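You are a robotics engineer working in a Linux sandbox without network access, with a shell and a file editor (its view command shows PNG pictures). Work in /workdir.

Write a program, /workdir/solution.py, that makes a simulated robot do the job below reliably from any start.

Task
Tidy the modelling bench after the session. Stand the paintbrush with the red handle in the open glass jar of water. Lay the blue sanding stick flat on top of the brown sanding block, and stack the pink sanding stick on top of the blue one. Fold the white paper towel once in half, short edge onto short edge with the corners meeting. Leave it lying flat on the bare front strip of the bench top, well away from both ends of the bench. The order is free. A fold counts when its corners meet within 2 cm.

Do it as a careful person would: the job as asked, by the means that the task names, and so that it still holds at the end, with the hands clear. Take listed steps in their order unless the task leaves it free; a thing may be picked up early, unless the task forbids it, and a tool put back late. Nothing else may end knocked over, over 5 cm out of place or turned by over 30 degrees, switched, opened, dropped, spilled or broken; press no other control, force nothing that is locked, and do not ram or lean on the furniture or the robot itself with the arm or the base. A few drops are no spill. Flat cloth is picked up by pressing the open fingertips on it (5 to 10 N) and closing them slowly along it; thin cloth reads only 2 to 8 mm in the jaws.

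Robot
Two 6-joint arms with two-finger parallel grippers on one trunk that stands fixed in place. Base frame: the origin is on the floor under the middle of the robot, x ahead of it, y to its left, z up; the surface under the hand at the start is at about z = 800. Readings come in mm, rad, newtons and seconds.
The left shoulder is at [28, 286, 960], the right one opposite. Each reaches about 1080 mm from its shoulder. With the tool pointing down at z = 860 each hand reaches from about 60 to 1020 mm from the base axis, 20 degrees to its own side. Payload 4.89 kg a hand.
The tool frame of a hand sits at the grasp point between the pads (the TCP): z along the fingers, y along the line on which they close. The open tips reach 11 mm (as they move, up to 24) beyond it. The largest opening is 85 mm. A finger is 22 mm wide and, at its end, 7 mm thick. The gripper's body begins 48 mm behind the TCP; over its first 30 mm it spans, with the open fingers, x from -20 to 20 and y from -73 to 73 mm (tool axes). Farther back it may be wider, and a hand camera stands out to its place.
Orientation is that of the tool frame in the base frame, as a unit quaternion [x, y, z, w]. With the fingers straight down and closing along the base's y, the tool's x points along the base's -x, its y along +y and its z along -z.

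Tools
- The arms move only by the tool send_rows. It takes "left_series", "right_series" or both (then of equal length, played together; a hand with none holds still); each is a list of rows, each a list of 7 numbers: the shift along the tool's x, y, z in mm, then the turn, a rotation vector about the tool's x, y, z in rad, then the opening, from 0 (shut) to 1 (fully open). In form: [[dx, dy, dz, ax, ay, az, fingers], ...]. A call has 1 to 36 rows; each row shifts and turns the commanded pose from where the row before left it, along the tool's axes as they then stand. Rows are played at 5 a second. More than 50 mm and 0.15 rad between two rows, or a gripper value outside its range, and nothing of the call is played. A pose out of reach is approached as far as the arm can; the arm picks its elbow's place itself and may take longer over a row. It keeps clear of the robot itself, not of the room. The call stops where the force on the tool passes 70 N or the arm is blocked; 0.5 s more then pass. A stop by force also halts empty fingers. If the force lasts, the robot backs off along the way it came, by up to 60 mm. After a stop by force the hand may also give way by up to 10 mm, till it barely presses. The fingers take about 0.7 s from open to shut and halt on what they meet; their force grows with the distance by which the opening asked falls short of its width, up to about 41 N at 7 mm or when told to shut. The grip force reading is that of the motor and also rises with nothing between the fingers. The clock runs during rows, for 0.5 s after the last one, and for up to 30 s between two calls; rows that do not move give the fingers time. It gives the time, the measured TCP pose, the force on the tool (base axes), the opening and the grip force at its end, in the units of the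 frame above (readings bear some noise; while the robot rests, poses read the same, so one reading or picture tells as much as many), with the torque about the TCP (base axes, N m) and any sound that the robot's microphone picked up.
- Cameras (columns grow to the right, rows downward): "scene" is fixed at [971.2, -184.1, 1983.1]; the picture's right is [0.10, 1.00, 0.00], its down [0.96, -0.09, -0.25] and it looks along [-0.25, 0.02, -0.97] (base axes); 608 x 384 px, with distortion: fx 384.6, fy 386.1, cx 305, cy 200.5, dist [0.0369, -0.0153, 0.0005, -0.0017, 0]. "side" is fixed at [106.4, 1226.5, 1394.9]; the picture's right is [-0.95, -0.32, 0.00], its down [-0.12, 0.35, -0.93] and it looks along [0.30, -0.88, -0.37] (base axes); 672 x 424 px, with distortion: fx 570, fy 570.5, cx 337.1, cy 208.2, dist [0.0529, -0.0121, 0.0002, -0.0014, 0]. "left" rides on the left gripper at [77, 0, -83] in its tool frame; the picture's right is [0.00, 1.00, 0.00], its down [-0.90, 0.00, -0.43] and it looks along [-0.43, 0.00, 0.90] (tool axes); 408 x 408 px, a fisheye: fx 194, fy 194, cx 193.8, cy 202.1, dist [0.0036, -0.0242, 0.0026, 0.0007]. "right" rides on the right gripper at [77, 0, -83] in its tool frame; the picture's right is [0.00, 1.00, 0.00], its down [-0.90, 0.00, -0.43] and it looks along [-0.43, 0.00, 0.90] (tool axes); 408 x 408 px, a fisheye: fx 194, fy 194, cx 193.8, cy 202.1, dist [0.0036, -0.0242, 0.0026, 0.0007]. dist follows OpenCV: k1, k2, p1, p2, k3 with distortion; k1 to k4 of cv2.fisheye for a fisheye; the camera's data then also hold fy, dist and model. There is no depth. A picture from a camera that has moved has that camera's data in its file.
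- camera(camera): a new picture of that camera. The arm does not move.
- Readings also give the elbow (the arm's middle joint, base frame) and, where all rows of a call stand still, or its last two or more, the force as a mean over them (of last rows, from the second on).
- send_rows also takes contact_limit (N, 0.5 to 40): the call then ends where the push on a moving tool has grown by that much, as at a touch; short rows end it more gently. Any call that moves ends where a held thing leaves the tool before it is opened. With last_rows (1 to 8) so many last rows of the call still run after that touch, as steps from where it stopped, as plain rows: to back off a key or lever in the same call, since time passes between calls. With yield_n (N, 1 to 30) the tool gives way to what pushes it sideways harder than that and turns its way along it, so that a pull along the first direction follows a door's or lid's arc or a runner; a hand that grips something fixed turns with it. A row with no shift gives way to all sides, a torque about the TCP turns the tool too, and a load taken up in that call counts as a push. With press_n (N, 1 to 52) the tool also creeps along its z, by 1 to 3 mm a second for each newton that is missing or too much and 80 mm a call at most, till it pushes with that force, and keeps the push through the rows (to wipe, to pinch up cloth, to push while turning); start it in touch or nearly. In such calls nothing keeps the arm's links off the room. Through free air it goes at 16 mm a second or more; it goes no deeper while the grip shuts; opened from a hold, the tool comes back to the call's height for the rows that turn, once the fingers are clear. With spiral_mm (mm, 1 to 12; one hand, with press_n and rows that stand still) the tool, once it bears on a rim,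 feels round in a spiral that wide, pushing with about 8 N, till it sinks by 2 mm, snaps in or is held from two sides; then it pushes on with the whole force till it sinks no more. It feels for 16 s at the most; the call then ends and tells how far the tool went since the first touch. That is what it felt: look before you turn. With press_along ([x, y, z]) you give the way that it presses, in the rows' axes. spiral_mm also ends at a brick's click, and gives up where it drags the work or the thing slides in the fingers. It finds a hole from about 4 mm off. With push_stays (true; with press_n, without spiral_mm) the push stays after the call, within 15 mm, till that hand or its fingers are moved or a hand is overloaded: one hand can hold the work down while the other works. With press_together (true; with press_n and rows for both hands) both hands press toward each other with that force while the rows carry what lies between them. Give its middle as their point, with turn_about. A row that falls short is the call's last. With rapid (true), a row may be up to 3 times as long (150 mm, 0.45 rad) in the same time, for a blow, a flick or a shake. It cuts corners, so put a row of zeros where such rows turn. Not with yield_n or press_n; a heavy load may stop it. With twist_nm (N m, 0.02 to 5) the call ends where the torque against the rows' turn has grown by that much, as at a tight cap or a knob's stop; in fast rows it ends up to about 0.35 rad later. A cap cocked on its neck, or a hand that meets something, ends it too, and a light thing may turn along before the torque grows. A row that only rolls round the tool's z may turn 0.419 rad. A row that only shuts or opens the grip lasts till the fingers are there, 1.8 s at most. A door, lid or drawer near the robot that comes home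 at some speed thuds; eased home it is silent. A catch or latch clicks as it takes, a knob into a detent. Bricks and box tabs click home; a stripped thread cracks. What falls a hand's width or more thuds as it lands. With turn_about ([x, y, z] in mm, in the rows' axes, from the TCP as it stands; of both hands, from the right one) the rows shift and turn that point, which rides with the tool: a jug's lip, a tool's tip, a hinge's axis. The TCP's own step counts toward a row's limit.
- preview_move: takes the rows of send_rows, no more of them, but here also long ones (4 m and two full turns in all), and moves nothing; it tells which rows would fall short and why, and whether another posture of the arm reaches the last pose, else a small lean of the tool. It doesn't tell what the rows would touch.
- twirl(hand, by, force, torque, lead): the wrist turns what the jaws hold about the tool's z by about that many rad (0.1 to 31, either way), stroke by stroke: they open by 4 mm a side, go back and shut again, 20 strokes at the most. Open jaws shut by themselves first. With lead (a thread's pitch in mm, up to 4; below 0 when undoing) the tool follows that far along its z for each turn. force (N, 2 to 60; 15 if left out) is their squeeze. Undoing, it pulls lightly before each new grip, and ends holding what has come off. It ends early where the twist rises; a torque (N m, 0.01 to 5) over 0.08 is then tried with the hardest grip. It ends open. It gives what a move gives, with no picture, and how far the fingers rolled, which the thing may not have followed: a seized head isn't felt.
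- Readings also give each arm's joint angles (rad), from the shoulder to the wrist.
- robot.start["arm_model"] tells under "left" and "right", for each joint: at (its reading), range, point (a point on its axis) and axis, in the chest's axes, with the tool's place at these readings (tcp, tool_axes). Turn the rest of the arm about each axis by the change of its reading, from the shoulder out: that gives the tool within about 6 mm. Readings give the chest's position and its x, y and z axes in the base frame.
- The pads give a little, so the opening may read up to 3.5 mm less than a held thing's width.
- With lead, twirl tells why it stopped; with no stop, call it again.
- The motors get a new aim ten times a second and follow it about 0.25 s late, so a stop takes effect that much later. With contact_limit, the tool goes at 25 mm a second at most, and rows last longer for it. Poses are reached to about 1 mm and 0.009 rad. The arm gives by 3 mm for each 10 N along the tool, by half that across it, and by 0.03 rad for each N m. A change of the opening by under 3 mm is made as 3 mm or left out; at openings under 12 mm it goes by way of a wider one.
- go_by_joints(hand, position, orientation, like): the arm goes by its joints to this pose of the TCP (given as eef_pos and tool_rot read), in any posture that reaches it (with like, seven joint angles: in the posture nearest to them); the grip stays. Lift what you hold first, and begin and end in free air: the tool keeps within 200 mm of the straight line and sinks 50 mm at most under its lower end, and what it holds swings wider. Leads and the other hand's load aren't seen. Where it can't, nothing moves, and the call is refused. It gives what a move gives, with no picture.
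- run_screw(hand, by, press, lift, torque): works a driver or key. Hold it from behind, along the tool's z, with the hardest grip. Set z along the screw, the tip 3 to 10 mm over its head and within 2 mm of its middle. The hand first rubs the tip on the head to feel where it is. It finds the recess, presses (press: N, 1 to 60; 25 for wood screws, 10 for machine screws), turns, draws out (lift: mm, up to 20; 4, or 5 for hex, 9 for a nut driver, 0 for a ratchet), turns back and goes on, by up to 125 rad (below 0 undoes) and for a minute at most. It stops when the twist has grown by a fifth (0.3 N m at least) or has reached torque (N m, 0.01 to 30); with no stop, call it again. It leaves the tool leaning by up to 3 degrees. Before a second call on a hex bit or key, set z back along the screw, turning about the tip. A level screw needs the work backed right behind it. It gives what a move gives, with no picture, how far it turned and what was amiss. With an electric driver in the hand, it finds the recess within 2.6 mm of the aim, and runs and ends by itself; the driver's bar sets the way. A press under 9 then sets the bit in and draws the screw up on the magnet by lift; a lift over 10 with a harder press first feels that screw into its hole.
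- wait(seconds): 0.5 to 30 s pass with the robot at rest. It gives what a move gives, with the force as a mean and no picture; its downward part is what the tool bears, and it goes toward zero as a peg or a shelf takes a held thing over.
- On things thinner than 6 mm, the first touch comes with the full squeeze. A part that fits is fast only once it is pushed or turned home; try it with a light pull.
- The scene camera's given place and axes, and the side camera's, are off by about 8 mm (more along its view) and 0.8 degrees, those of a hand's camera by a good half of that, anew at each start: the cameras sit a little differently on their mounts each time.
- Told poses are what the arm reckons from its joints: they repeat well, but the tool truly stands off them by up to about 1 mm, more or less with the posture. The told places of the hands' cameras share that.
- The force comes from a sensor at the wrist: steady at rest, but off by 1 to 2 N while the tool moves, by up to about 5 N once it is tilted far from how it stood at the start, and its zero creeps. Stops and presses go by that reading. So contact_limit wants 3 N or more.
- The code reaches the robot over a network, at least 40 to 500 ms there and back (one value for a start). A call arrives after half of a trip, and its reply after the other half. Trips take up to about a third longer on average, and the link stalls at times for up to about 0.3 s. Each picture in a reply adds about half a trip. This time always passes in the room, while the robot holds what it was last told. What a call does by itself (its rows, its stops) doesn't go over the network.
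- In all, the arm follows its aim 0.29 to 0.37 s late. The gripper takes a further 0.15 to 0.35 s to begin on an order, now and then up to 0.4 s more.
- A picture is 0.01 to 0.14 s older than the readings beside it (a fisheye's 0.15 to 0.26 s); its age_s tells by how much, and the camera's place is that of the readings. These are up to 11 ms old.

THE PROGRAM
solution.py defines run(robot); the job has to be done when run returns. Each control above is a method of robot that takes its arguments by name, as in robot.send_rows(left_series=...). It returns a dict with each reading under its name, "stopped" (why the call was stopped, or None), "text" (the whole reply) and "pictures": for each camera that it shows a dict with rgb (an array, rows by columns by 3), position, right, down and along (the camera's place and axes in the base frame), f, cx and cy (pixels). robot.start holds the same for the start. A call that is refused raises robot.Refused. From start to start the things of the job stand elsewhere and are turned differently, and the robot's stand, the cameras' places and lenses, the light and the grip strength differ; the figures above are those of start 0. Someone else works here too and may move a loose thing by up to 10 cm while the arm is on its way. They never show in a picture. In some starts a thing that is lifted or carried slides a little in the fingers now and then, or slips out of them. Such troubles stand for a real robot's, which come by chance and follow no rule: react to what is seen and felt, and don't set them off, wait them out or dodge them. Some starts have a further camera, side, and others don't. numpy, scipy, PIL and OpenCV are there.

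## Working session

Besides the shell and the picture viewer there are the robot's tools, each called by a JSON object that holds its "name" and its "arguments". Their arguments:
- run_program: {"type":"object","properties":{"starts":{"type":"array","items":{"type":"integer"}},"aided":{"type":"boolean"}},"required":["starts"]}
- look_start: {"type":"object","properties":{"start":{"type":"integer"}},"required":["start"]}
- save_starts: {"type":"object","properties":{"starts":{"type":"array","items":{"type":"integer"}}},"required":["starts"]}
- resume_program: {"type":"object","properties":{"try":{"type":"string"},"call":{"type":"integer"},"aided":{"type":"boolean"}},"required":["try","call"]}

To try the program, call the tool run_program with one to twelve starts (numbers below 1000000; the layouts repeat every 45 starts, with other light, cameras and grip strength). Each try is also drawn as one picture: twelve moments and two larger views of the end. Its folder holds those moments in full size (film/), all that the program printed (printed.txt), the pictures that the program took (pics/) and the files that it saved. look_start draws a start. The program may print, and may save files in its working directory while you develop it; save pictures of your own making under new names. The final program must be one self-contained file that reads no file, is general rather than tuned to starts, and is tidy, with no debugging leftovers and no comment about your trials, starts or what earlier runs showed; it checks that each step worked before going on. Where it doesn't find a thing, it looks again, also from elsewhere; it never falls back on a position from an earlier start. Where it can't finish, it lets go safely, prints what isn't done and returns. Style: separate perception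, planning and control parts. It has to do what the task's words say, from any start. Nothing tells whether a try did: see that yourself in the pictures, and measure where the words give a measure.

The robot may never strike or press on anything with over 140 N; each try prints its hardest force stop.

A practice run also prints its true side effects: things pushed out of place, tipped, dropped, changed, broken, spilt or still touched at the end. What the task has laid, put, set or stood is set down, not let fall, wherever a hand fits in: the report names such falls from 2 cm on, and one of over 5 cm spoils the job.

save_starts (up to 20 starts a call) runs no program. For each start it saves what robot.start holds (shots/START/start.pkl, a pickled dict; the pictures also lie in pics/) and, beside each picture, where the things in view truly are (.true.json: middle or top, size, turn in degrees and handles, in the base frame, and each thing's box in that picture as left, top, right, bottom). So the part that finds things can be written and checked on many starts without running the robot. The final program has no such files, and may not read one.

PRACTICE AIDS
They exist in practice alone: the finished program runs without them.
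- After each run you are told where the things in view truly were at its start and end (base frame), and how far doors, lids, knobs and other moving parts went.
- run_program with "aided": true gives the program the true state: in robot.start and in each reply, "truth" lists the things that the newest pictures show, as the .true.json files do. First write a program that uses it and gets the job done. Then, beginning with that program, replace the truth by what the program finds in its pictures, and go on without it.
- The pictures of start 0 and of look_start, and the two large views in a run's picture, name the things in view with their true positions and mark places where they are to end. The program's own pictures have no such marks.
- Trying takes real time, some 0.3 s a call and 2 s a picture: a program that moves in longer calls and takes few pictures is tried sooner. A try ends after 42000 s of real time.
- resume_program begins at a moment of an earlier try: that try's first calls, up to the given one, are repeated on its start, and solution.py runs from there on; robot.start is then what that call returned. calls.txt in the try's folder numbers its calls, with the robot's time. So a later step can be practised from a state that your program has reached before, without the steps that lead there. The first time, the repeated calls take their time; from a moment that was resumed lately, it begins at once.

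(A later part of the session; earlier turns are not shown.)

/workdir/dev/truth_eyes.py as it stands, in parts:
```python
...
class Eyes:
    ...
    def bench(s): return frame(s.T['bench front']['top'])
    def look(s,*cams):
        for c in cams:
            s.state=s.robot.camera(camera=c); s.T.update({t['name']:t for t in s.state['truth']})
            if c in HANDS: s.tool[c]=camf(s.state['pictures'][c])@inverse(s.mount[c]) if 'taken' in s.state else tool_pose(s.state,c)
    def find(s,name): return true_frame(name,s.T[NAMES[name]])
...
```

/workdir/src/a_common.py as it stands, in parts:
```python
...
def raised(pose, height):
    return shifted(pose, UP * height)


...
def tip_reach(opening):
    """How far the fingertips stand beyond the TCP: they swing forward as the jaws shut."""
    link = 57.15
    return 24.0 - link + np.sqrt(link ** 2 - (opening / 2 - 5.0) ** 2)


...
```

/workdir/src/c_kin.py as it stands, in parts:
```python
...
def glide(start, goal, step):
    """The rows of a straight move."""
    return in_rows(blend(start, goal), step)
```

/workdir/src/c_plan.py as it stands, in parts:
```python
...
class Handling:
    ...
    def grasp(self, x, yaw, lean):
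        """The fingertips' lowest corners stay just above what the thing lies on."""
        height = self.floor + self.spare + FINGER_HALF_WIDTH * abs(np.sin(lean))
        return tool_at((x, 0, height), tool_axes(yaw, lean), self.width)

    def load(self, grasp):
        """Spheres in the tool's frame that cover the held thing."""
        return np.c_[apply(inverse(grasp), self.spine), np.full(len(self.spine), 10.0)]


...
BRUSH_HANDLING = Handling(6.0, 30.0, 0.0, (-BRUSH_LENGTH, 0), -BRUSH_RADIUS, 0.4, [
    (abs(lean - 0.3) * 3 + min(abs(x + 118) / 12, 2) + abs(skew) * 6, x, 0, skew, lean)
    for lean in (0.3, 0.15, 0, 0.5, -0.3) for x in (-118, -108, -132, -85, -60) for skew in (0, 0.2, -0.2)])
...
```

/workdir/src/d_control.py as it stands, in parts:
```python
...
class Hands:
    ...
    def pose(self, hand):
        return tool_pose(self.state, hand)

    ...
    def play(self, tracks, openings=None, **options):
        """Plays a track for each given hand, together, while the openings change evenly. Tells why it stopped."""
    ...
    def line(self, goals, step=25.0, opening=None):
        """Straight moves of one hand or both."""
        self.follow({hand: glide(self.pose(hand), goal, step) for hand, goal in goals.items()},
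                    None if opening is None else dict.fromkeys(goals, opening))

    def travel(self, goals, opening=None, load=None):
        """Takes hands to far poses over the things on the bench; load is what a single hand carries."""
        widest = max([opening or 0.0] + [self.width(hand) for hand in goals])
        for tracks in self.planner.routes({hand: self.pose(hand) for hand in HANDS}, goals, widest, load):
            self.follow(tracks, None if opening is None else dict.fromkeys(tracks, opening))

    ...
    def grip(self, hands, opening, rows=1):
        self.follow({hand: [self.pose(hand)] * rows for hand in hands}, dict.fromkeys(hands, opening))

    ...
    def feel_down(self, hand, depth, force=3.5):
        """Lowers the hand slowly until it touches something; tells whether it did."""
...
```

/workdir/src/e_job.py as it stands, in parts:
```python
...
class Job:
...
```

```bash
cd /workdir
cat > dev/t_moved.py <<'E'
import pickle,glob,sys,numpy as np
for d in sorted(glob.glob(f'/workdir/runs/{sys.argv[1]}*')):
    L=pickle.load(open(d+'/log.pkl','rb')); last={}; o=[]; st=L[0][2]
    for i,(n,kw,r) in enumerate(L):
        if 'left_eef_pos' in r: st=r
        for t in r.get('truth',[]):
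            c=t.get('centre')
            if c is None: continue
            c=np.array(c); nm=t['name']
            if nm in last and np.linalg.norm(c-last[nm][0])>6 and abs(c[2]-last[nm][0][2])<2 and c[2]<840 and nm!='paper towel': o.append((nm,last[nm][1],i,(c-last[nm][0]).tolist()))
            last[nm]=c,i
    print(d[-11:],o)
E
python3 dev/t_moved.py 00[89]
```

```text
/008_start0 [('mixing cup', 27, 27, [35.0, -50.0, 0.0]), ('mixing cup', 27, 28, [-35.0, 50.0, 0.0]), ('mixing cup', 28, 28, [35.0, -50.0, 0.0]), ('mixing cup', 28, 29, [-35.0, 50.0, 0.0]), ('mixing cup', 29, 29, [35.0, -50.0, 0.0]), ('mixing cup', 29, 30, [-35.0, 50.0, 0.0]), ('mixing cup', 30, 30, [35.0, -50.0, 0.0]), ('mixing cup', 30, 31, [-35.0, 50.0, 0.0]), ('mixing cup', 31, 31, [35.0, -50.0, 0.0]), ('mixing cup', 31, 32, [-35.0, 50.0, 0.0]), ('mixing cup', 32, 32, [35.0, -50.0, 0.0]), ('mixing cup', 32, 33, [-35.0, 50.0, 0.0]), ('mixing cup', 33, 33, [35.0, -50.0, 0.0]), ('mixing cup', 33, 34, [-35.0, 50.0, 0.0]), ('mixing cup', 34, 34, [35.0, -50.0, 0.0]), ('mixing cup', 34, 35, [-35.0, 50.0, 0.0]), ('mixing cup', 35, 35, [35.0, -50.0, 0.0]), ('mixing cup', 35, 36, [-35.0, 50.0, 0.0]), ('mixing cup', 36, 36, [35.0, -50.0, 0.0]), ('mixing cup', 36, 68, [-35.0, 50.0, 0.0]), ('mixing cup', 69, 69, [35.0, -50.0, 0.0]), ('mixing cup', 69, 70, [-35.0, 50.0, 0.0]), ('mixing cup', 70, 70, [35.0, -50.0, 0.0]), ('mixing cup', 70, 71, [-35.0, 50.0, 0.0]), ('mixing cup', 71, 71, [35.0, -50.0, 0.0]), ('mixing cup', 71, 72, [-35.0, 50.0, 0.0]), ('mixing cup', 72, 72, [35.0, -50.0, 0.0]), ('mixing cup', 72, 73, [-35.0, 50.0, 0.0]), ('mixing cup', 73, 73, [35.0, -50.0, 0.0]), ('mixing cup', 73, 74, [-35.0, 50.0, 0.0]), ('mixing cup', 74, 74, [35.0, -50.0, 0.0]), ('mixing cup', 74, 75, [-35.0, 50.0, 0.0]), ('mixing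 cup', 75, 75, [35.0, -50.0, 0.0]), ('mixing cup', 75, 76, [-35.0, 50.0, 0.0]), ('mixing cup', 76, 76, [35.0, -50.0, 0.0]), ('mixing cup', 76, 77, [-35.0, 50.0, 0.0]), ('mixing cup', 77, 77, [35.0, -50.0, 0.0])]
/008_start1 [('twin booster model', 41, 42, [6.0, 8.0, 0.0]), ('mixing cup', 46, 46, [35.0, -50.0, 0.0]), ('mixing cup', 46, 47, [-35.0, 50.0, 0.0]), ('mixing cup', 47, 47, [35.0, -50.0, 0.0]), ('mixing cup', 47, 48, [-35.0, 50.0, 0.0]), ('mixing cup', 66, 66, [35.0, -50.0, 0.0]), ('mixing cup', 66, 67, [-35.0, 50.0, 0.0]), ('mixing cup', 67, 67, [35.0, -50.0, 0.0]), ('mixing cup', 67, 68, [-35.0, 50.0, 0.0])]
/008_start2 [('mixing cup', 31, 31, [35.0, -50.0, 0.0]), ('mixing cup', 31, 32, [-35.0, 50.0, 0.0]), ('mixing cup', 32, 32, [35.0, -50.0, 0.0]), ('mixing cup', 32, 33, [-35.0, 50.0, 0.0]), ('mixing cup', 33, 33, [35.0, -50.0, 0.0]), ('mixing cup', 33, 34, [-35.0, 50.0, 0.0])]
008_start26 [('mixing cup', 27, 27, [35.0, -50.0, 0.0]), ('mixing cup', 27, 28, [-35.0, 50.0, 0.0]), ('mixing cup', 28, 28, [35.0, -50.0, 0.0]), ('mixing cup', 28, 29, [-35.0, 50.0, 0.0]), ('mixing cup', 29, 29, [35.0, -50.0, 0.0]), ('mixing cup', 29, 30, [-35.0, 50.0, 0.0]), ('mixing cup', 30, 30, [35.0, -50.0, 0.0]), ('mixing cup', 30, 31, [-35.0, 50.0, 0.0]), ('mixing cup', 31, 31, [35.0, -50.0, 0.0]), ('mixing cup', 31, 32, [-35.0, 50.0, 0.0]), ('mixing cup', 32, 32, [35.0, -50.0, 0.0]), ('mixing cup', 32, 33, [-35.0, 50.0, 0.0]), ('mixing cup', 33, 33, [35.0, -50.0, 0.0]), ('mixing cup', 33, 34, [-35.0, 50.0, 0.0]), ('mixing cup', 34, 34, [35.0, -50.0, 0.0]), ('mixing cup', 34, 35, [-35.0, 50.0, 0.0]), ('mixing cup', 50, 50, [35.0, -50.0, 0.0]), ('mixing cup', 50, 51, [-35.0, 50.0, 0.0]), ('mixing cup', 51, 51, [35.0, -50.0, 0.0]), ('mixing cup', 51, 52, [-35.0, 50.0, 0.0]), ('mixing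 cup', 52, 52, [35.0, -50.0, 0.0]), ('mixing cup', 52, 53, [-35.0, 50.0, 0.0]), ('mixing cup', 53, 53, [35.0, -50.0, 0.0]), ('mixing cup', 53, 54, [-35.0, 50.0, 0.0]), ('mixing cup', 54, 54, [35.0, -50.0, 0.0]), ('mixing cup', 54, 55, [-35.0, 50.0, 0.0])]
/009_start1 [('mixing cup', 47, 47, [35.0, -50.0, 0.0]), ('mixing cup', 47, 48, [-35.0, 50.0, 0.0]), ('mixing cup', 48, 48, [35.0, -50.0, 0.0]), ('mixing cup', 48, 49, [-35.0, 50.0, 0.0])]
009_start10 []
009_start11 [('mixing cup', 27, 27, [35.0, -50.0, 0.0]), ('mixing cup', 27, 28, [-35.0, 50.0, 0.0]), ('mixing cup', 28, 28, [35.0, -50.0, 0.0]), ('mixing cup', 28, 29, [-35.0, 50.0, 0.0]), ('mixing cup', 29, 29, [35.0, -50.0, 0.0]), ('mixing cup', 29, 30, [-35.0, 50.0, 0.0]), ('mixing cup', 30, 30, [35.0, -50.0, 0.0]), ('mixing cup', 30, 31, [-35.0, 50.0, 0.0]), ('mixing cup', 31, 31, [35.0, -50.0, 0.0]), ('mixing cup', 31, 32, [-35.0, 50.0, 0.0]), ('mixing cup', 32, 32, [35.0, -50.0, 0.0]), ('mixing cup', 32, 33, [-35.0, 50.0, 0.0]), ('mixing cup', 33, 33, [35.0, -50.0, 0.0]), ('mixing cup', 33, 34, [-35.0, 50.0, 0.0]), ('mixing cup', 34, 34, [35.0, -50.0, 0.0]), ('mixing cup', 34, 35, [-35.0, 50.0, 0.0]), ('mixing cup', 35, 35, [35.0, -50.0, 0.0]), ('mixing cup', 35, 67, [-35.0, 50.0, 0.0]), ('mixing cup', 68, 68, [35.0, -50.0, 0.0]), ('mixing cup', 68, 69, [-35.0, 50.0, 0.0]), ('mixing cup', 69, 69, [35.0, -50.0, 0.0]), ('mixing cup', 69, 70, [-35.0, 50.0, 0.0]), ('mixing cup', 70, 70, [35.0, -50.0, 0.0]), ('mixing cup', 70, 71, [-35.0, 50.0, 0.0]), ('mixing cup', 71, 71, [35.0, -50.0, 0.0]), ('mixing cup', 71, 72, [-35.0, 50.0, 0.0]), ('mixing cup', 72, 72, [35.0, -50.0, 0.0]), ('mixing cup', 72, 73, [-35.0, 50.0, 0.0]), ('mixing cup', 73, 73, [35.0, -50.0, 0.0]), ('mixing cup', 73, 74, [-35.0, 50.0, 0.0]), ('mixing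 cup', 74, 74, [35.0, -50.0, 0.0]), ('mixing cup', 74, 75, [-35.0, 50.0, 0.0]), ('mixing cup', 75, 75, [35.0, -50.0, 0.0]), ('mixing cup', 75, 76, [-35.0, 50.0, 0.0]), ('mixing cup', 76, 76, [35.0, -50.0, 0.0])]
009_start13 [('mixing cup', 49, 49, [35.0, -50.0, 0.0]), ('mixing cup', 49, 50, [-35.0, 50.0, 0.0]), ('mixing cup', 50, 50, [35.0, -50.0, 0.0]), ('mixing cup', 50, 51, [-35.0, 50.0, 0.0]), ('mixing cup', 51, 51, [35.0, -50.0, 0.0]), ('mixing cup', 51, 52, [-35.0, 50.0, 0.0]), ('mixing cup', 52, 52, [35.0, -50.0, 0.0]), ('mixing cup', 52, 53, [-35.0, 50.0, 0.0]), ('mixing cup', 53, 53, [35.0, -50.0, 0.0]), ('mixing cup', 53, 54, [-35.0, 50.0, 0.0]), ('mixing cup', 54, 54, [35.0, -50.0, 0.0]), ('mixing cup', 54, 55, [-35.0, 50.0, 0.0]), ('mixing cup', 55, 55, [35.0, -50.0, 0.0]), ('mixing cup', 55, 67, [-35.0, 50.0, 0.0]), ('mixing cup', 67, 67, [35.0, -50.0, 0.0]), ('mixing cup', 67, 68, [-35.0, 50.0, 0.0]), ('mixing cup', 68, 68, [35.0, -50.0, 0.0]), ('mixing cup', 68, 69, [-35.0, 50.0, 0.0]), ('mixing cup', 69, 69, [35.0, -50.0, 0.0]), ('mixing cup', 69, 70, [-35.0, 50.0, 0.0]), ('mixing cup', 70, 70, [35.0, -50.0, 0.0]), ('mixing cup', 70, 71, [-35.0, 50.0, 0.0]), ('mixing cup', 71, 71, [35.0, -50.0, 0.0]), ('mixing cup', 71, 72, [-35.0, 50.0, 0.0]), ('mixing cup', 72, 72, [35.0, -50.0, 0.0]), ('mixing cup', 72, 73, [-35.0, 50.0, 0.0]), ('mixing cup', 73, 73, [35.0, -50.0, 0.0]), ('mixing cup', 73, 74, [-35.0, 50.0, 0.0]), ('mixing cup', 74, 74, [35.0, -50.0, 0.0]), ('mixing cup', 74, 75, [-35.0, 50.0, 0.0]), ('mixing cup', 75, 75, [35.0, -50.0, 0.0])]
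009_start15 [('mixing cup', 47, 47, [35.0, -50.0, 0.0]), ('mixing cup', 47, 48, [-35.0, 50.0, 0.0]), ('mixing cup', 48, 48, [35.0, -50.0, 0.0]), ('mixing cup', 48, 49, [-35.0, 50.0, 0.0]), ('mixing cup', 49, 49, [35.0, -50.0, 0.0]), ('mixing cup', 49, 50, [-35.0, 50.0, 0.0]), ('mixing cup', 50, 50, [35.0, -50.0, 0.0]), ('mixing cup', 50, 51, [-35.0, 50.0, 0.0]), ('mixing cup', 51, 51, [35.0, -50.0, 0.0]), ('mixing cup', 51, 52, [-35.0, 50.0, 0.0]), ('mixing cup', 52, 52, [35.0, -50.0, 0.0]), ('mixing cup', 52, 53, [-35.0, 50.0, 0.0]), ('mixing cup', 53, 53, [35.0, -50.0, 0.0]), ('mixing cup', 53, 54, [-35.0, 50.0, 0.0]), ('mixing cup', 54, 54, [35.0, -50.0, 0.0]), ('mixing cup', 54, 55, [-35.0, 50.0, 0.0]), ('mixing cup', 55, 55, [35.0, -50.0, 0.0]), ('mixing cup', 55, 68, [-35.0, 50.0, 0.0]), ('mixing cup', 69, 69, [35.0, -50.0, 0.0]), ('mixing cup', 69, 70, [-35.0, 50.0, 0.0]), ('mixing cup', 70, 70, [35.0, -50.0, 0.0]), ('mixing cup', 70, 71, [-35.0, 50.0, 0.0]), ('mixing cup', 71, 71, [35.0, -50.0, 0.0]), ('mixing cup', 71, 72, [-35.0, 50.0, 0.0]), ('mixing cup', 72, 72, [35.0, -50.0, 0.0]), ('mixing cup', 72, 73, [-35.0, 50.0, 0.0]), ('mixing cup', 73, 73, [35.0, -50.0, 0.0]), ('mixing cup', 73, 74, [-35.0, 50.0, 0.0]), ('mixing cup', 74, 74, [35.0, -50.0, 0.0]), ('mixing cup', 74, 75, [-35.0, 50.0, 0.0]), ('mixing cup', 75, 75, [35.0, -50.0, 0.0]), ('mixing cup', 75, 76, [-35.0, 50.0, 0.0]), ('mixing cup', 76, 76, [35.0, -50.0, 0.0]), ('mixing cup', 76, 77, [-35.0, 50.0, 0.0]), ('mixing cup', 77, 77, [35.0, -50.0, 0.0])]
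009_start21 []
009_start28 [('mixing cup', 29, 29, [35.0, -50.0, 0.0]), ('mixing cup', 29, 30, [-35.0, 50.0, 0.0]), ('mixing cup', 30, 30, [35.0, -50.0, 0.0]), ('mixing cup', 30, 31, [-35.0, 50.0, 0.0]), ('mixing cup', 31, 31, [35.0, -50.0, 0.0]), ('mixing cup', 31, 32, [-35.0, 50.0, 0.0]), ('mixing cup', 32, 32, [35.0, -50.0, 0.0]), ('mixing cup', 32, 33, [-35.0, 50.0, 0.0]), ('mixing cup', 33, 33, [35.0, -50.0, 0.0]), ('mixing cup', 33, 34, [-35.0, 50.0, 0.0]), ('mixing cup', 34, 34, [35.0, -50.0, 0.0]), ('mixing cup', 34, 35, [-35.0, 50.0, 0.0]), ('mixing cup', 35, 35, [35.0, -50.0, 0.0]), ('mixing cup', 35, 47, [-35.0, 50.0, 0.0]), ('mixing cup', 49, 49, [35.0, -50.0, 0.0]), ('mixing cup', 49, 50, [-35.0, 50.0, 0.0]), ('mixing cup', 50, 50, [35.0, -50.0, 0.0]), ('mixing cup', 50, 51, [-35.0, 50.0, 0.0]), ('mixing cup', 51, 51, [35.0, -50.0, 0.0]), ('mixing cup', 51, 52, [-35.0, 50.0, 0.0]), ('mixing cup', 52, 52, [35.0, -50.0, 0.0]), ('mixing cup', 52, 53, [-35.0, 50.0, 0.0]), ('mixing cup', 53, 53, [35.0, -50.0, 0.0]), ('mixing cup', 53, 54, [-35.0, 50.0, 0.0]), ('mixing cup', 54, 54, [35.0, -50.0, 0.0]), ('mixing cup', 54, 55, [-35.0, 50.0, 0.0]), ('mixing cup', 55, 55, [35.0, -50.0, 0.0]), ('mixing cup', 55, 56, [-35.0, 50.0, 0.0]), ('mixing cup', 56, 56, [35.0, -50.0, 0.0]), ('mixing cup', 56, 57, [-35.0, 50.0, 0.0]), ('mixing cup', 57, 57, [35.0, -50.0, 0.0]), ('mixing cup', 57, 58, [-35.0, 50.0, 0.0]), ('mixing cup', 58, 58, [35.0, -50.0, 0.0]), ('mixing cup', 58, 59, [-35.0, 50.0, 0.0]), ('mixing cup', 59, 59, [35.0, -50.0, 0.0]), ('mixing cup', 59, 60, [-35.0, 50.0, 0.0]), ('mixing cup', 60, 60, [35.0, -50.0, 0.0]), ('mixing cup', 60, 61, [-35.0, 50.0, 0.0]), ('mixing cup', 61, 61, [35.0, -50.0, 0.0]), ('mixing cup', 61, 62, [-35.0, 50.0, 0.0]), ('mixing cup',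 62, 62, [35.0, -50.0, 0.0]), ('mixing cup', 62, 63, [-35.0, 50.0, 0.0]), ('mixing cup', 63, 63, [35.0, -50.0, 0.0]), ('mixing cup', 63, 64, [-35.0, 50.0, 0.0]), ('mixing cup', 64, 64, [35.0, -50.0, 0.0]), ('mixing cup', 64, 65, [-35.0, 50.0, 0.0]), ('mixing cup', 65, 65, [35.0, -50.0, 0.0]), ('mixing cup', 65, 66, [-35.0, 50.0, 0.0]), ('mixing cup', 66, 66, [35.0, -50.0, 0.0]), ('mixing cup', 66, 67, [-35.0, 50.0, 0.0]), ('mixing cup', 67, 67, [35.0, -50.0, 0.0]), ('mixing cup', 67, 68, [-35.0, 50.0, 0.0]), ('mixing cup', 68, 68, [35.0, -50.0, 0.0]), ('mixing cup', 68, 69, [-35.0, 50.0, 0.0]), ('mixing cup', 69, 69, [35.0, -50.0, 0.0]), ('mixing cup', 69, 70, [-35.0, 50.0, 0.0]), ('mixing cup', 70, 70, [35.0, -50.0, 0.0]), ('mixing cup', 70, 71, [-35.0, 50.0, 0.0]), ('mixing cup', 71, 71, [35.0, -50.0, 0.0]), ('mixing cup', 71, 72, [-35.0, 50.0, 0.0]), ('mixing cup', 72, 72, [35.0, -50.0, 0.0]), ('mixing cup', 72, 73, [-35.0, 50.0, 0.0]), ('mixing cup', 73, 73, [35.0, -50.0, 0.0]), ('mixing cup', 73, 74, [-35.0, 50.0, 0.0]), ('mixing cup', 74, 74, [35.0, -50.0, 0.0]), ('mixing cup', 74, 75, [-35.0, 50.0, 0.0]), ('mixing cup', 75, 75, [35.0, -50.0, 0.0]), ('mixing cup', 75, 76, [-35.0, 50.0, 0.0]), ('mixing cup', 76, 76, [35.0, -50.0, 0.0]), ('mixing cup', 76, 77, [-35.0, 50.0, 0.0]), ('mixing cup', 77, 77, [35.0, -50.0, 0.0]), ('mixing cup', 77, 78, [-35.0, 50.0, 0.0]), ('mixing cup', 78, 78, [35.0, -50.0, 0.0]), ('mixing cup', 78, 79, [-35.0, 50.0, 0.0]), ('mixing cup', 79, 79, [35.0, -50.0, 0.0]), ('mixing cup', 79, 80, [-35.0, 50.0, 0.0]), ('mixing cup', 80, 80, [35.0, -50.0, 0.0]), ('mixing cup', 80, 81, [-35.0, 50.0, 0.0]), ('mixing cup', 81, 81, [35.0, -50.0, 0.0]), ('mixing cup', 81, 82, [-35.0, 50.0, 0.0]), ('mixing cup', 82, 82, [35.0, -50.0, 0.0]), ('mixing cup',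 82, 83, [-35.0, 50.0, 0.0]), ('mixing cup', 83, 83, [35.0, -50.0, 0.0]), ('mixing cup', 83, 84, [-35.0, 50.0, 0.0]), ('mixing cup', 84, 84, [35.0, -50.0, 0.0]), ('mixing cup', 84, 85, [-35.0, 50.0, 0.0]), ('mixing cup', 85, 85, [35.0, -50.0, 0.0]), ('mixing cup', 85, 86, [-35.0, 50.0, 0.0]), ('mixing cup', 86, 86, [35.0, -50.0, 0.0]), ('mixing cup', 86, 87, [-35.0, 50.0, 0.0]), ('mixing cup', 87, 87, [35.0, -50.0, 0.0]), ('mixing cup', 87, 88, [-35.0, 50.0, 0.0]), ('mixing cup', 88, 88, [35.0, -50.0, 0.0]), ('mixing cup', 88, 89, [-35.0, 50.0, 0.0]), ('mixing cup', 89, 89, [35.0, -50.0, 0.0]), ('mixing cup', 89, 90, [-35.0, 50.0, 0.0]), ('mixing cup', 90, 90, [35.0, -50.0, 0.0]), ('mixing cup', 90, 91, [-35.0, 50.0, 0.0]), ('mixing cup', 91, 91, [35.0, -50.0, 0.0]), ('mixing cup', 91, 92, [-35.0, 50.0, 0.0]), ('mixing cup', 92, 92, [35.0, -50.0, 0.0]), ('mixing cup', 92, 93, [-35.0, 50.0, 0.0]), ('mixing cup', 93, 93, [35.0, -50.0, 0.0]), ('mixing cup', 93, 94, [-35.0, 50.0, 0.0]), ('mixing cup', 94, 94, [35.0, -50.0, 0.0]), ('mixing cup', 94, 95, [-35.0, 50.0, 0.0]), ('mixing cup', 95, 95, [35.0, -50.0, 0.0]), ('mixing cup', 95, 96, [-35.0, 50.0, 0.0]), ('mixing cup', 96, 96, [35.0, -50.0, 0.0]), ('mixing cup', 96, 97, [-35.0, 50.0, 0.0]), ('mixing cup', 97, 97, [35.0, -50.0, 0.0]), ('mixing cup', 97, 98, [-35.0, 50.0, 0.0]), ('mixing cup', 98, 98, [35.0, -50.0, 0.0]), ('mixing cup', 98, 99, [-35.0, 50.0, 0.0]), ('mixing cup', 99, 99, [35.0, -50.0, 0.0]), ('mixing cup', 99, 100, [-35.0, 50.0, 0.0]), ('mixing cup', 100, 100, [35.0, -50.0, 0.0]), ('mixing cup', 100, 101, [-35.0, 50.0, 0.0]), ('mixing cup', 101, 101, [35.0, -50.0, 0.0]), ('mixing cup', 101, 102, [-35.0, 50.0, 0.0]), ('mixing cup', 102, 102, [35.0, -50.0, 0.0]), ('mixing cup', 102, 103, [-35.0, 50.0, 0.0]),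 ('mixing cup', 103, 103, [35.0, -50.0, 0.0]), ('mixing cup', 103, 104, [-35.0, 50.0, 0.0]), ('mixing cup', 104, 104, [35.0, -50.0, 0.0]), ('mixing cup', 104, 105, [-35.0, 50.0, 0.0]), ('mixing cup', 105, 105, [35.0, -50.0, 0.0]), ('mixing cup', 105, 106, [-35.0, 50.0, 0.0]), ('mixing cup', 106, 106, [35.0, -50.0, 0.0]), ('mixing cup', 106, 107, [-35.0, 50.0, 0.0]), ('mixing cup', 107, 107, [35.0, -50.0, 0.0]), ('mixing cup', 107, 108, [-35.0, 50.0, 0.0]), ('mixing cup', 108, 108, [35.0, -50.0, 0.0]), ('mixing cup', 108, 109, [-35.0, 50.0, 0.0]), ('mixing cup', 109, 109, [35.0, -50.0, 0.0]), ('mixing cup', 109, 110, [-35.0, 50.0, 0.0]), ('mixing cup', 110, 110, [35.0, -50.0, 0.0]), ('mixing cup', 110, 111, [-35.0, 50.0, 0.0]), ('mixing cup', 111, 111, [35.0, -50.0, 0.0]), ('mixing cup', 111, 112, [-35.0, 50.0, 0.0]), ('mixing cup', 112, 112, [35.0, -50.0, 0.0]), ('mixing cup', 112, 113, [-35.0, 50.0, 0.0]), ('mixing cup', 113, 113, [35.0, -50.0, 0.0]), ('mixing cup', 113, 114, [-35.0, 50.0, 0.0]), ('mixing cup', 114, 114, [35.0, -50.0, 0.0]), ('mixing cup', 114, 115, [-35.0, 50.0, 0.0]), ('mixing cup', 115, 115, [35.0, -50.0, 0.0]), ('mixing cup', 115, 116, [-35.0, 50.0, 0.0]), ('mixing cup', 116, 116, [35.0, -50.0, 0.0]), ('mixing cup', 116, 117, [-35.0, 50.0, 0.0]), ('mixing cup', 117, 117, [35.0, -50.0, 0.0]), ('mixing cup', 117, 118, [-35.0, 50.0, 0.0]), ('mixing cup', 118, 118, [35.0, -50.0, 0.0]), ('mixing cup', 118, 119, [-35.0, 50.0, 0.0]), ('mixing cup', 119, 119, [35.0, -50.0, 0.0]), ('mixing cup', 119, 120, [-35.0, 50.0, 0.0]), ('mixing cup', 120, 120, [35.0, -50.0, 0.0]), ('mixing cup', 120, 121, [-35.0, 50.0, 0.0]), ('mixing cup', 121, 121, [35.0, -50.0, 0.0]), ('mixing cup', 121, 122, [-35.0, 50.0, 0.0]), ('mixing cup', 122, 122, [35.0, -50.0, 0.0]), ('mixing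 cup', 122, 123, [-35.0, 50.0, 0.0]), ('mixing cup', 123, 123, [35.0, -50.0, 0.0]), ('mixing cup', 123, 124, [-35.0, 50.0, 0.0]), ('mixing cup', 124, 124, [35.0, -50.0, 0.0]), ('mixing cup', 124, 125, [-35.0, 50.0, 0.0]), ('mixing cup', 125, 125, [35.0, -50.0, 0.0]), ('mixing cup', 125, 126, [-35.0, 50.0, 0.0]), ('mixing cup', 126, 126, [35.0, -50.0, 0.0]), ('mixing cup', 126, 127, [-35.0, 50.0, 0.0]), ('mixing cup', 127, 127, [35.0, -50.0, 0.0]), ('mixing cup', 127, 128, [-35.0, 50.0, 0.0]), ('mixing cup', 128, 128, [35.0, -50.0, 0.0]), ('mixing cup', 128, 129, [-35.0, 50.0, 0.0]), ('mixing cup', 129, 129, [35.0, -50.0, 0.0]), ('mixing cup', 129, 130, [-35.0, 50.0, 0.0]), ('mixing cup', 130, 130, [35.0, -50.0, 0.0]), ('mixing cup', 130, 131, [-35.0, 50.0, 0.0]), ('mixing cup', 131, 131, [35.0, -50.0, 0.0]), ('mixing cup', 131, 132, [-35.0, 50.0, 0.0]), ('mixing cup', 132, 132, [35.0, -50.0, 0.0]), ('mixing cup', 132, 133, [-35.0, 50.0, 0.0]), ('mixing cup', 133, 133, [35.0, -50.0, 0.0]), ('mixing cup', 133, 134, [-35.0, 50.0, 0.0]), ('mixing cup', 134, 134, [35.0, -50.0, 0.0]), ('mixing cup', 134, 135, [-35.0, 50.0, 0.0]), ('mixing cup', 135, 135, [35.0, -50.0, 0.0]), ('mixing cup', 135, 136, [-35.0, 50.0, 0.0]), ('mixing cup', 136, 136, [35.0, -50.0, 0.0]), ('mixing cup', 136, 137, [-35.0, 50.0, 0.0]), ('mixing cup', 137, 137, [35.0, -50.0, 0.0]), ('mixing cup', 137, 138, [-35.0, 50.0, 0.0]), ('mixing cup', 138, 138, [35.0, -50.0, 0.0]), ('mixing cup', 138, 139, [-35.0, 50.0, 0.0]), ('mixing cup', 139, 139, [35.0, -50.0, 0.0]), ('mixing cup', 139, 140, [-35.0, 50.0, 0.0]), ('mixing cup', 140, 140, [35.0, -50.0, 0.0]), ('mixing cup', 140, 141, [-35.0, 50.0, 0.0]), ('mixing cup', 141, 141, [35.0, -50.0, 0.0]), ('mixing cup', 141, 142, [-35.0, 50.0, 0.0]), ('mixing cup',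 142, 142, [35.0, -50.0, 0.0]), ('mixing cup', 142, 143, [-35.0, 50.0, 0.0]), ('mixing cup', 143, 143, [35.0, -50.0, 0.0]), ('mixing cup', 143, 144, [-35.0, 50.0, 0.0]), ('mixing cup', 144, 144, [35.0, -50.0, 0.0]), ('mixing cup', 144, 145, [-35.0, 50.0, 0.0]), ('mixing cup', 145, 145, [35.0, -50.0, 0.0]), ('mixing cup', 145, 146, [-35.0, 50.0, 0.0]), ('mixing cup', 146, 146, [35.0, -50.0, 0.0]), ('mixing cup', 146, 147, [-35.0, 50.0, 0.0]), ('mixing cup', 147, 147, [35.0, -50.0, 0.0]), ('mixing cup', 147, 148, [-35.0, 50.0, 0.0]), ('mixing cup', 148, 148, [35.0, -50.0, 0.0]), ('mixing cup', 148, 149, [-35.0, 50.0, 0.0]), ('mixing cup', 149, 149, [35.0, -50.0, 0.0]), ('mixing cup', 149, 150, [-35.0, 50.0, 0.0]), ('mixing cup', 150, 150, [35.0, -50.0, 0.0]), ('mixing cup', 150, 151, [-35.0, 50.0, 0.0]), ('mixing cup', 151, 151, [35.0, -50.0, 0.0]), ('mixing cup', 151, 152, [-35.0, 50.0, 0.0]), ('mixing cup', 152, 152, [35.0, -50.0, 0.0]), ('mixing cup', 152, 153, [-35.0, 50.0, 0.0]), ('mixing cup', 153, 153, [35.0, -50.0, 0.0]), ('mixing cup', 153, 154, [-35.0, 50.0, 0.0]), ('mixing cup', 154, 154, [35.0, -50.0, 0.0])]
009_start29 []
/009_start4 []
/009_start5 []
/009_start7 [('mixing cup', 29, 29, [35.0, -50.0, 0.0]), ('mixing cup', 29, 30, [-35.0, 50.0, 0.0]), ('mixing cup', 30, 30, [35.0, -50.0, 0.0]), ('mixing cup', 30, 31, [-35.0, 50.0, 0.0]), ('mixing cup', 31, 31, [35.0, -50.0, 0.0]), ('mixing cup', 31, 32, [-35.0, 50.0, 0.0]), ('mixing cup', 32, 32, [35.0, -50.0, 0.0]), ('mixing cup', 32, 33, [-35.0, 50.0, 0.0]), ('mixing cup', 33, 33, [35.0, -50.0, 0.0]), ('mixing cup', 33, 34, [-35.0, 50.0, 0.0]), ('mixing cup', 34, 34, [35.0, -50.0, 0.0]), ('mixing cup', 34, 35, [-35.0, 50.0, 0.0]), ('mixing cup', 35, 35, [35.0, -50.0, 0.0]), ('mixing cup', 35, 67, [-35.0, 50.0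, 0.0]), ('mixing cup', 69, 69, [35.0, -50.0, 0.0]), ('mixing cup', 69, 70, [-35.0, 50.0, 0.0]), ('mixing cup', 70, 70, [35.0, -50.0, 0.0]), ('mixing cup', 70, 71, [-35.0, 50.0, 0.0]), ('mixing cup', 71, 71, [35.0, -50.0, 0.0]), ('mixing cup', 71, 72, [-35.0, 50.0, 0.0]), ('mixing cup', 72, 72, [35.0, -50.0, 0.0]), ('mixing cup', 72, 73, [-35.0, 50.0, 0.0]), ('mixing cup', 73, 73, [35.0, -50.0, 0.0]), ('mixing cup', 73, 74, [-35.0, 50.0, 0.0]), ('mixing cup', 74, 74, [35.0, -50.0, 0.0]), ('mixing cup', 74, 75, [-35.0, 50.0, 0.0]), ('mixing cup', 75, 75, [35.0, -50.0, 0.0])]
/009_start8 [('mixing cup', 27, 27, [35.0, -50.0, 0.0]), ('mixing cup', 27, 28, [-35.0, 50.0, 0.0]), ('mixing cup', 28, 28, [35.0, -50.0, 0.0]), ('mixing cup', 28, 29, [-35.0, 50.0, 0.0]), ('mixing cup', 29, 29, [35.0, -50.0, 0.0]), ('mixing cup', 29, 30, [-35.0, 50.0, 0.0]), ('mixing cup', 30, 30, [35.0, -50.0, 0.0]), ('mixing cup', 30, 31, [-35.0, 50.0, 0.0]), ('mixing cup', 31, 31, [35.0, -50.0, 0.0]), ('mixing cup', 31, 32, [-35.0, 50.0, 0.0]), ('mixing cup', 32, 32, [35.0, -50.0, 0.0]), ('mixing cup', 32, 33, [-35.0, 50.0, 0.0]), ('mixing cup', 33, 33, [35.0, -50.0, 0.0]), ('mixing cup', 33, 34, [-35.0, 50.0, 0.0]), ('mixing cup', 34, 34, [35.0, -50.0, 0.0]), ('mixing cup', 34, 35, [-35.0, 50.0, 0.0]), ('mixing cup', 35, 35, [35.0, -50.0, 0.0]), ('mixing cup', 35, 47, [-35.0, 50.0, 0.0]), ('mixing cup', 47, 47, [35.0, -50.0, 0.0]), ('mixing cup', 47, 48, [-35.0, 50.0, 0.0]), ('mixing cup', 48, 48, [35.0, -50.0, 0.0]), ('mixing cup', 48, 49, [-35.0, 50.0, 0.0]), ('mixing cup', 49, 49, [35.0, -50.0, 0.0]), ('mixing cup', 49, 50, [-35.0, 50.0, 0.0]), ('mixing cup', 50, 50, [35.0, -50.0, 0.0]), ('mixing cup', 50, 51, [-35.0, 50.0, 0.0]), ('mixing cup', 51, 51, [35.0, -50.0, 0.0]), ('mixing cup', 51,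 52, [-35.0, 50.0, 0.0]), ('mixing cup', 52, 52, [35.0, -50.0, 0.0]), ('mixing cup', 52, 53, [-35.0, 50.0, 0.0]), ('mixing cup', 53, 53, [35.0, -50.0, 0.0]), ('mixing cup', 53, 54, [-35.0, 50.0, 0.0]), ('mixing cup', 54, 54, [35.0, -50.0, 0.0]), ('mixing cup', 54, 55, [-35.0, 50.0, 0.0]), ('mixing cup', 55, 55, [35.0, -50.0, 0.0])]
```

```bash
cd /workdir; sed -i "s/and nm!='paper towel'/and any(k in nm for k in('wide','rinse','sanding','booster','display'))/" dev/t_moved.py
cat > dev/e4.py <<'E'

def run(robot):
    job=Job(robot); planner,hands,eyes=job.planner,job.hands,job.eyes
    planner.bench=eyes.bench(); hand='right'
    eyes.look('right','scene'); planner.jar=eyes.find('jar'); out=[]
    H=BRUSH_HANDLING
    V=[(.15,-118,0,8,.4),(0,-118,0,8,.4),(.3,-118,0,8,.4),(.15,-118,3.5,8,.4),(.15,-118,0,1,.4),(.15,-118,3.5,1,.4),(.15,-90,0,8,.4),(.15,-90,3.5,1,.4),
       (.15,-118,0,8,-1),(0,-118,3.5,1,-1),(0,-90,3.5,1,0),(.3,-118,3.5,1,0),(.15,-118,0,1,1.5),(.15,-90,3.5,1,1.5)]
    for k,(lean,x,sq,rows,spare) in enumerate(V):
        try:
            goal=eyes.find('brush')@H.grasp(x,0,lean)
            if k==0: hands.travel({hand:raised(goal,30)},24)
            hands.line({hand:raised(goal,4)},step=15,opening=24)
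            hands.feel_down(hand,10)
            adv=tip_reach(6)-tip_reach(24)
            hands.line({hand:raised(hands.pose(hand),adv+spare)})
            z0=hands.pose(hand)[2,3]; t0=hands.state['time_s']
            st=hands.play({hand:[raised(hands.pose(hand),0.02*j*(rows>1)) for j in range(rows)]},{hand:sq})
            s=hands.state; r='w%.1f g%.0f F%.0f dz%.1f t%.1f'%(s['right_grip_width'],s['right_grasp_force'],s['right_wrist_force'][2],hands.pose(hand)[2,3]-z0,s['time_s']-t0)
            low=hands.pose(hand)
            st=hands.play({hand:list(glide(low,raised(low,15),12))+[raised(low,15)]*6})
            eyes.look(hand); s=hands.state
            r+=' | w%.1f g%.0f z%d'%(s['right_grip_width'],s['right_grasp_force'],eyes.T['wide brush']['centre'][2]-804)
            hands.play({hand:glide(hands.pose(hand),raised(low,.5),12)})
            hands.grip([hand],24)
            hands.line({hand:raised(low,15)}); eyes.look(hand)
        except Trouble as t: r='T '+str(t)[-60:]
        print((lean,x,sq,rows,spare),r)
E
cat src/a_common.py dev/truth_eyes.py src/c_kin.py src/c_plan.py src/d_control.py src/e_job.py dev/e4.py dev/logger.py > solution.py
```

```text
(no output)
```

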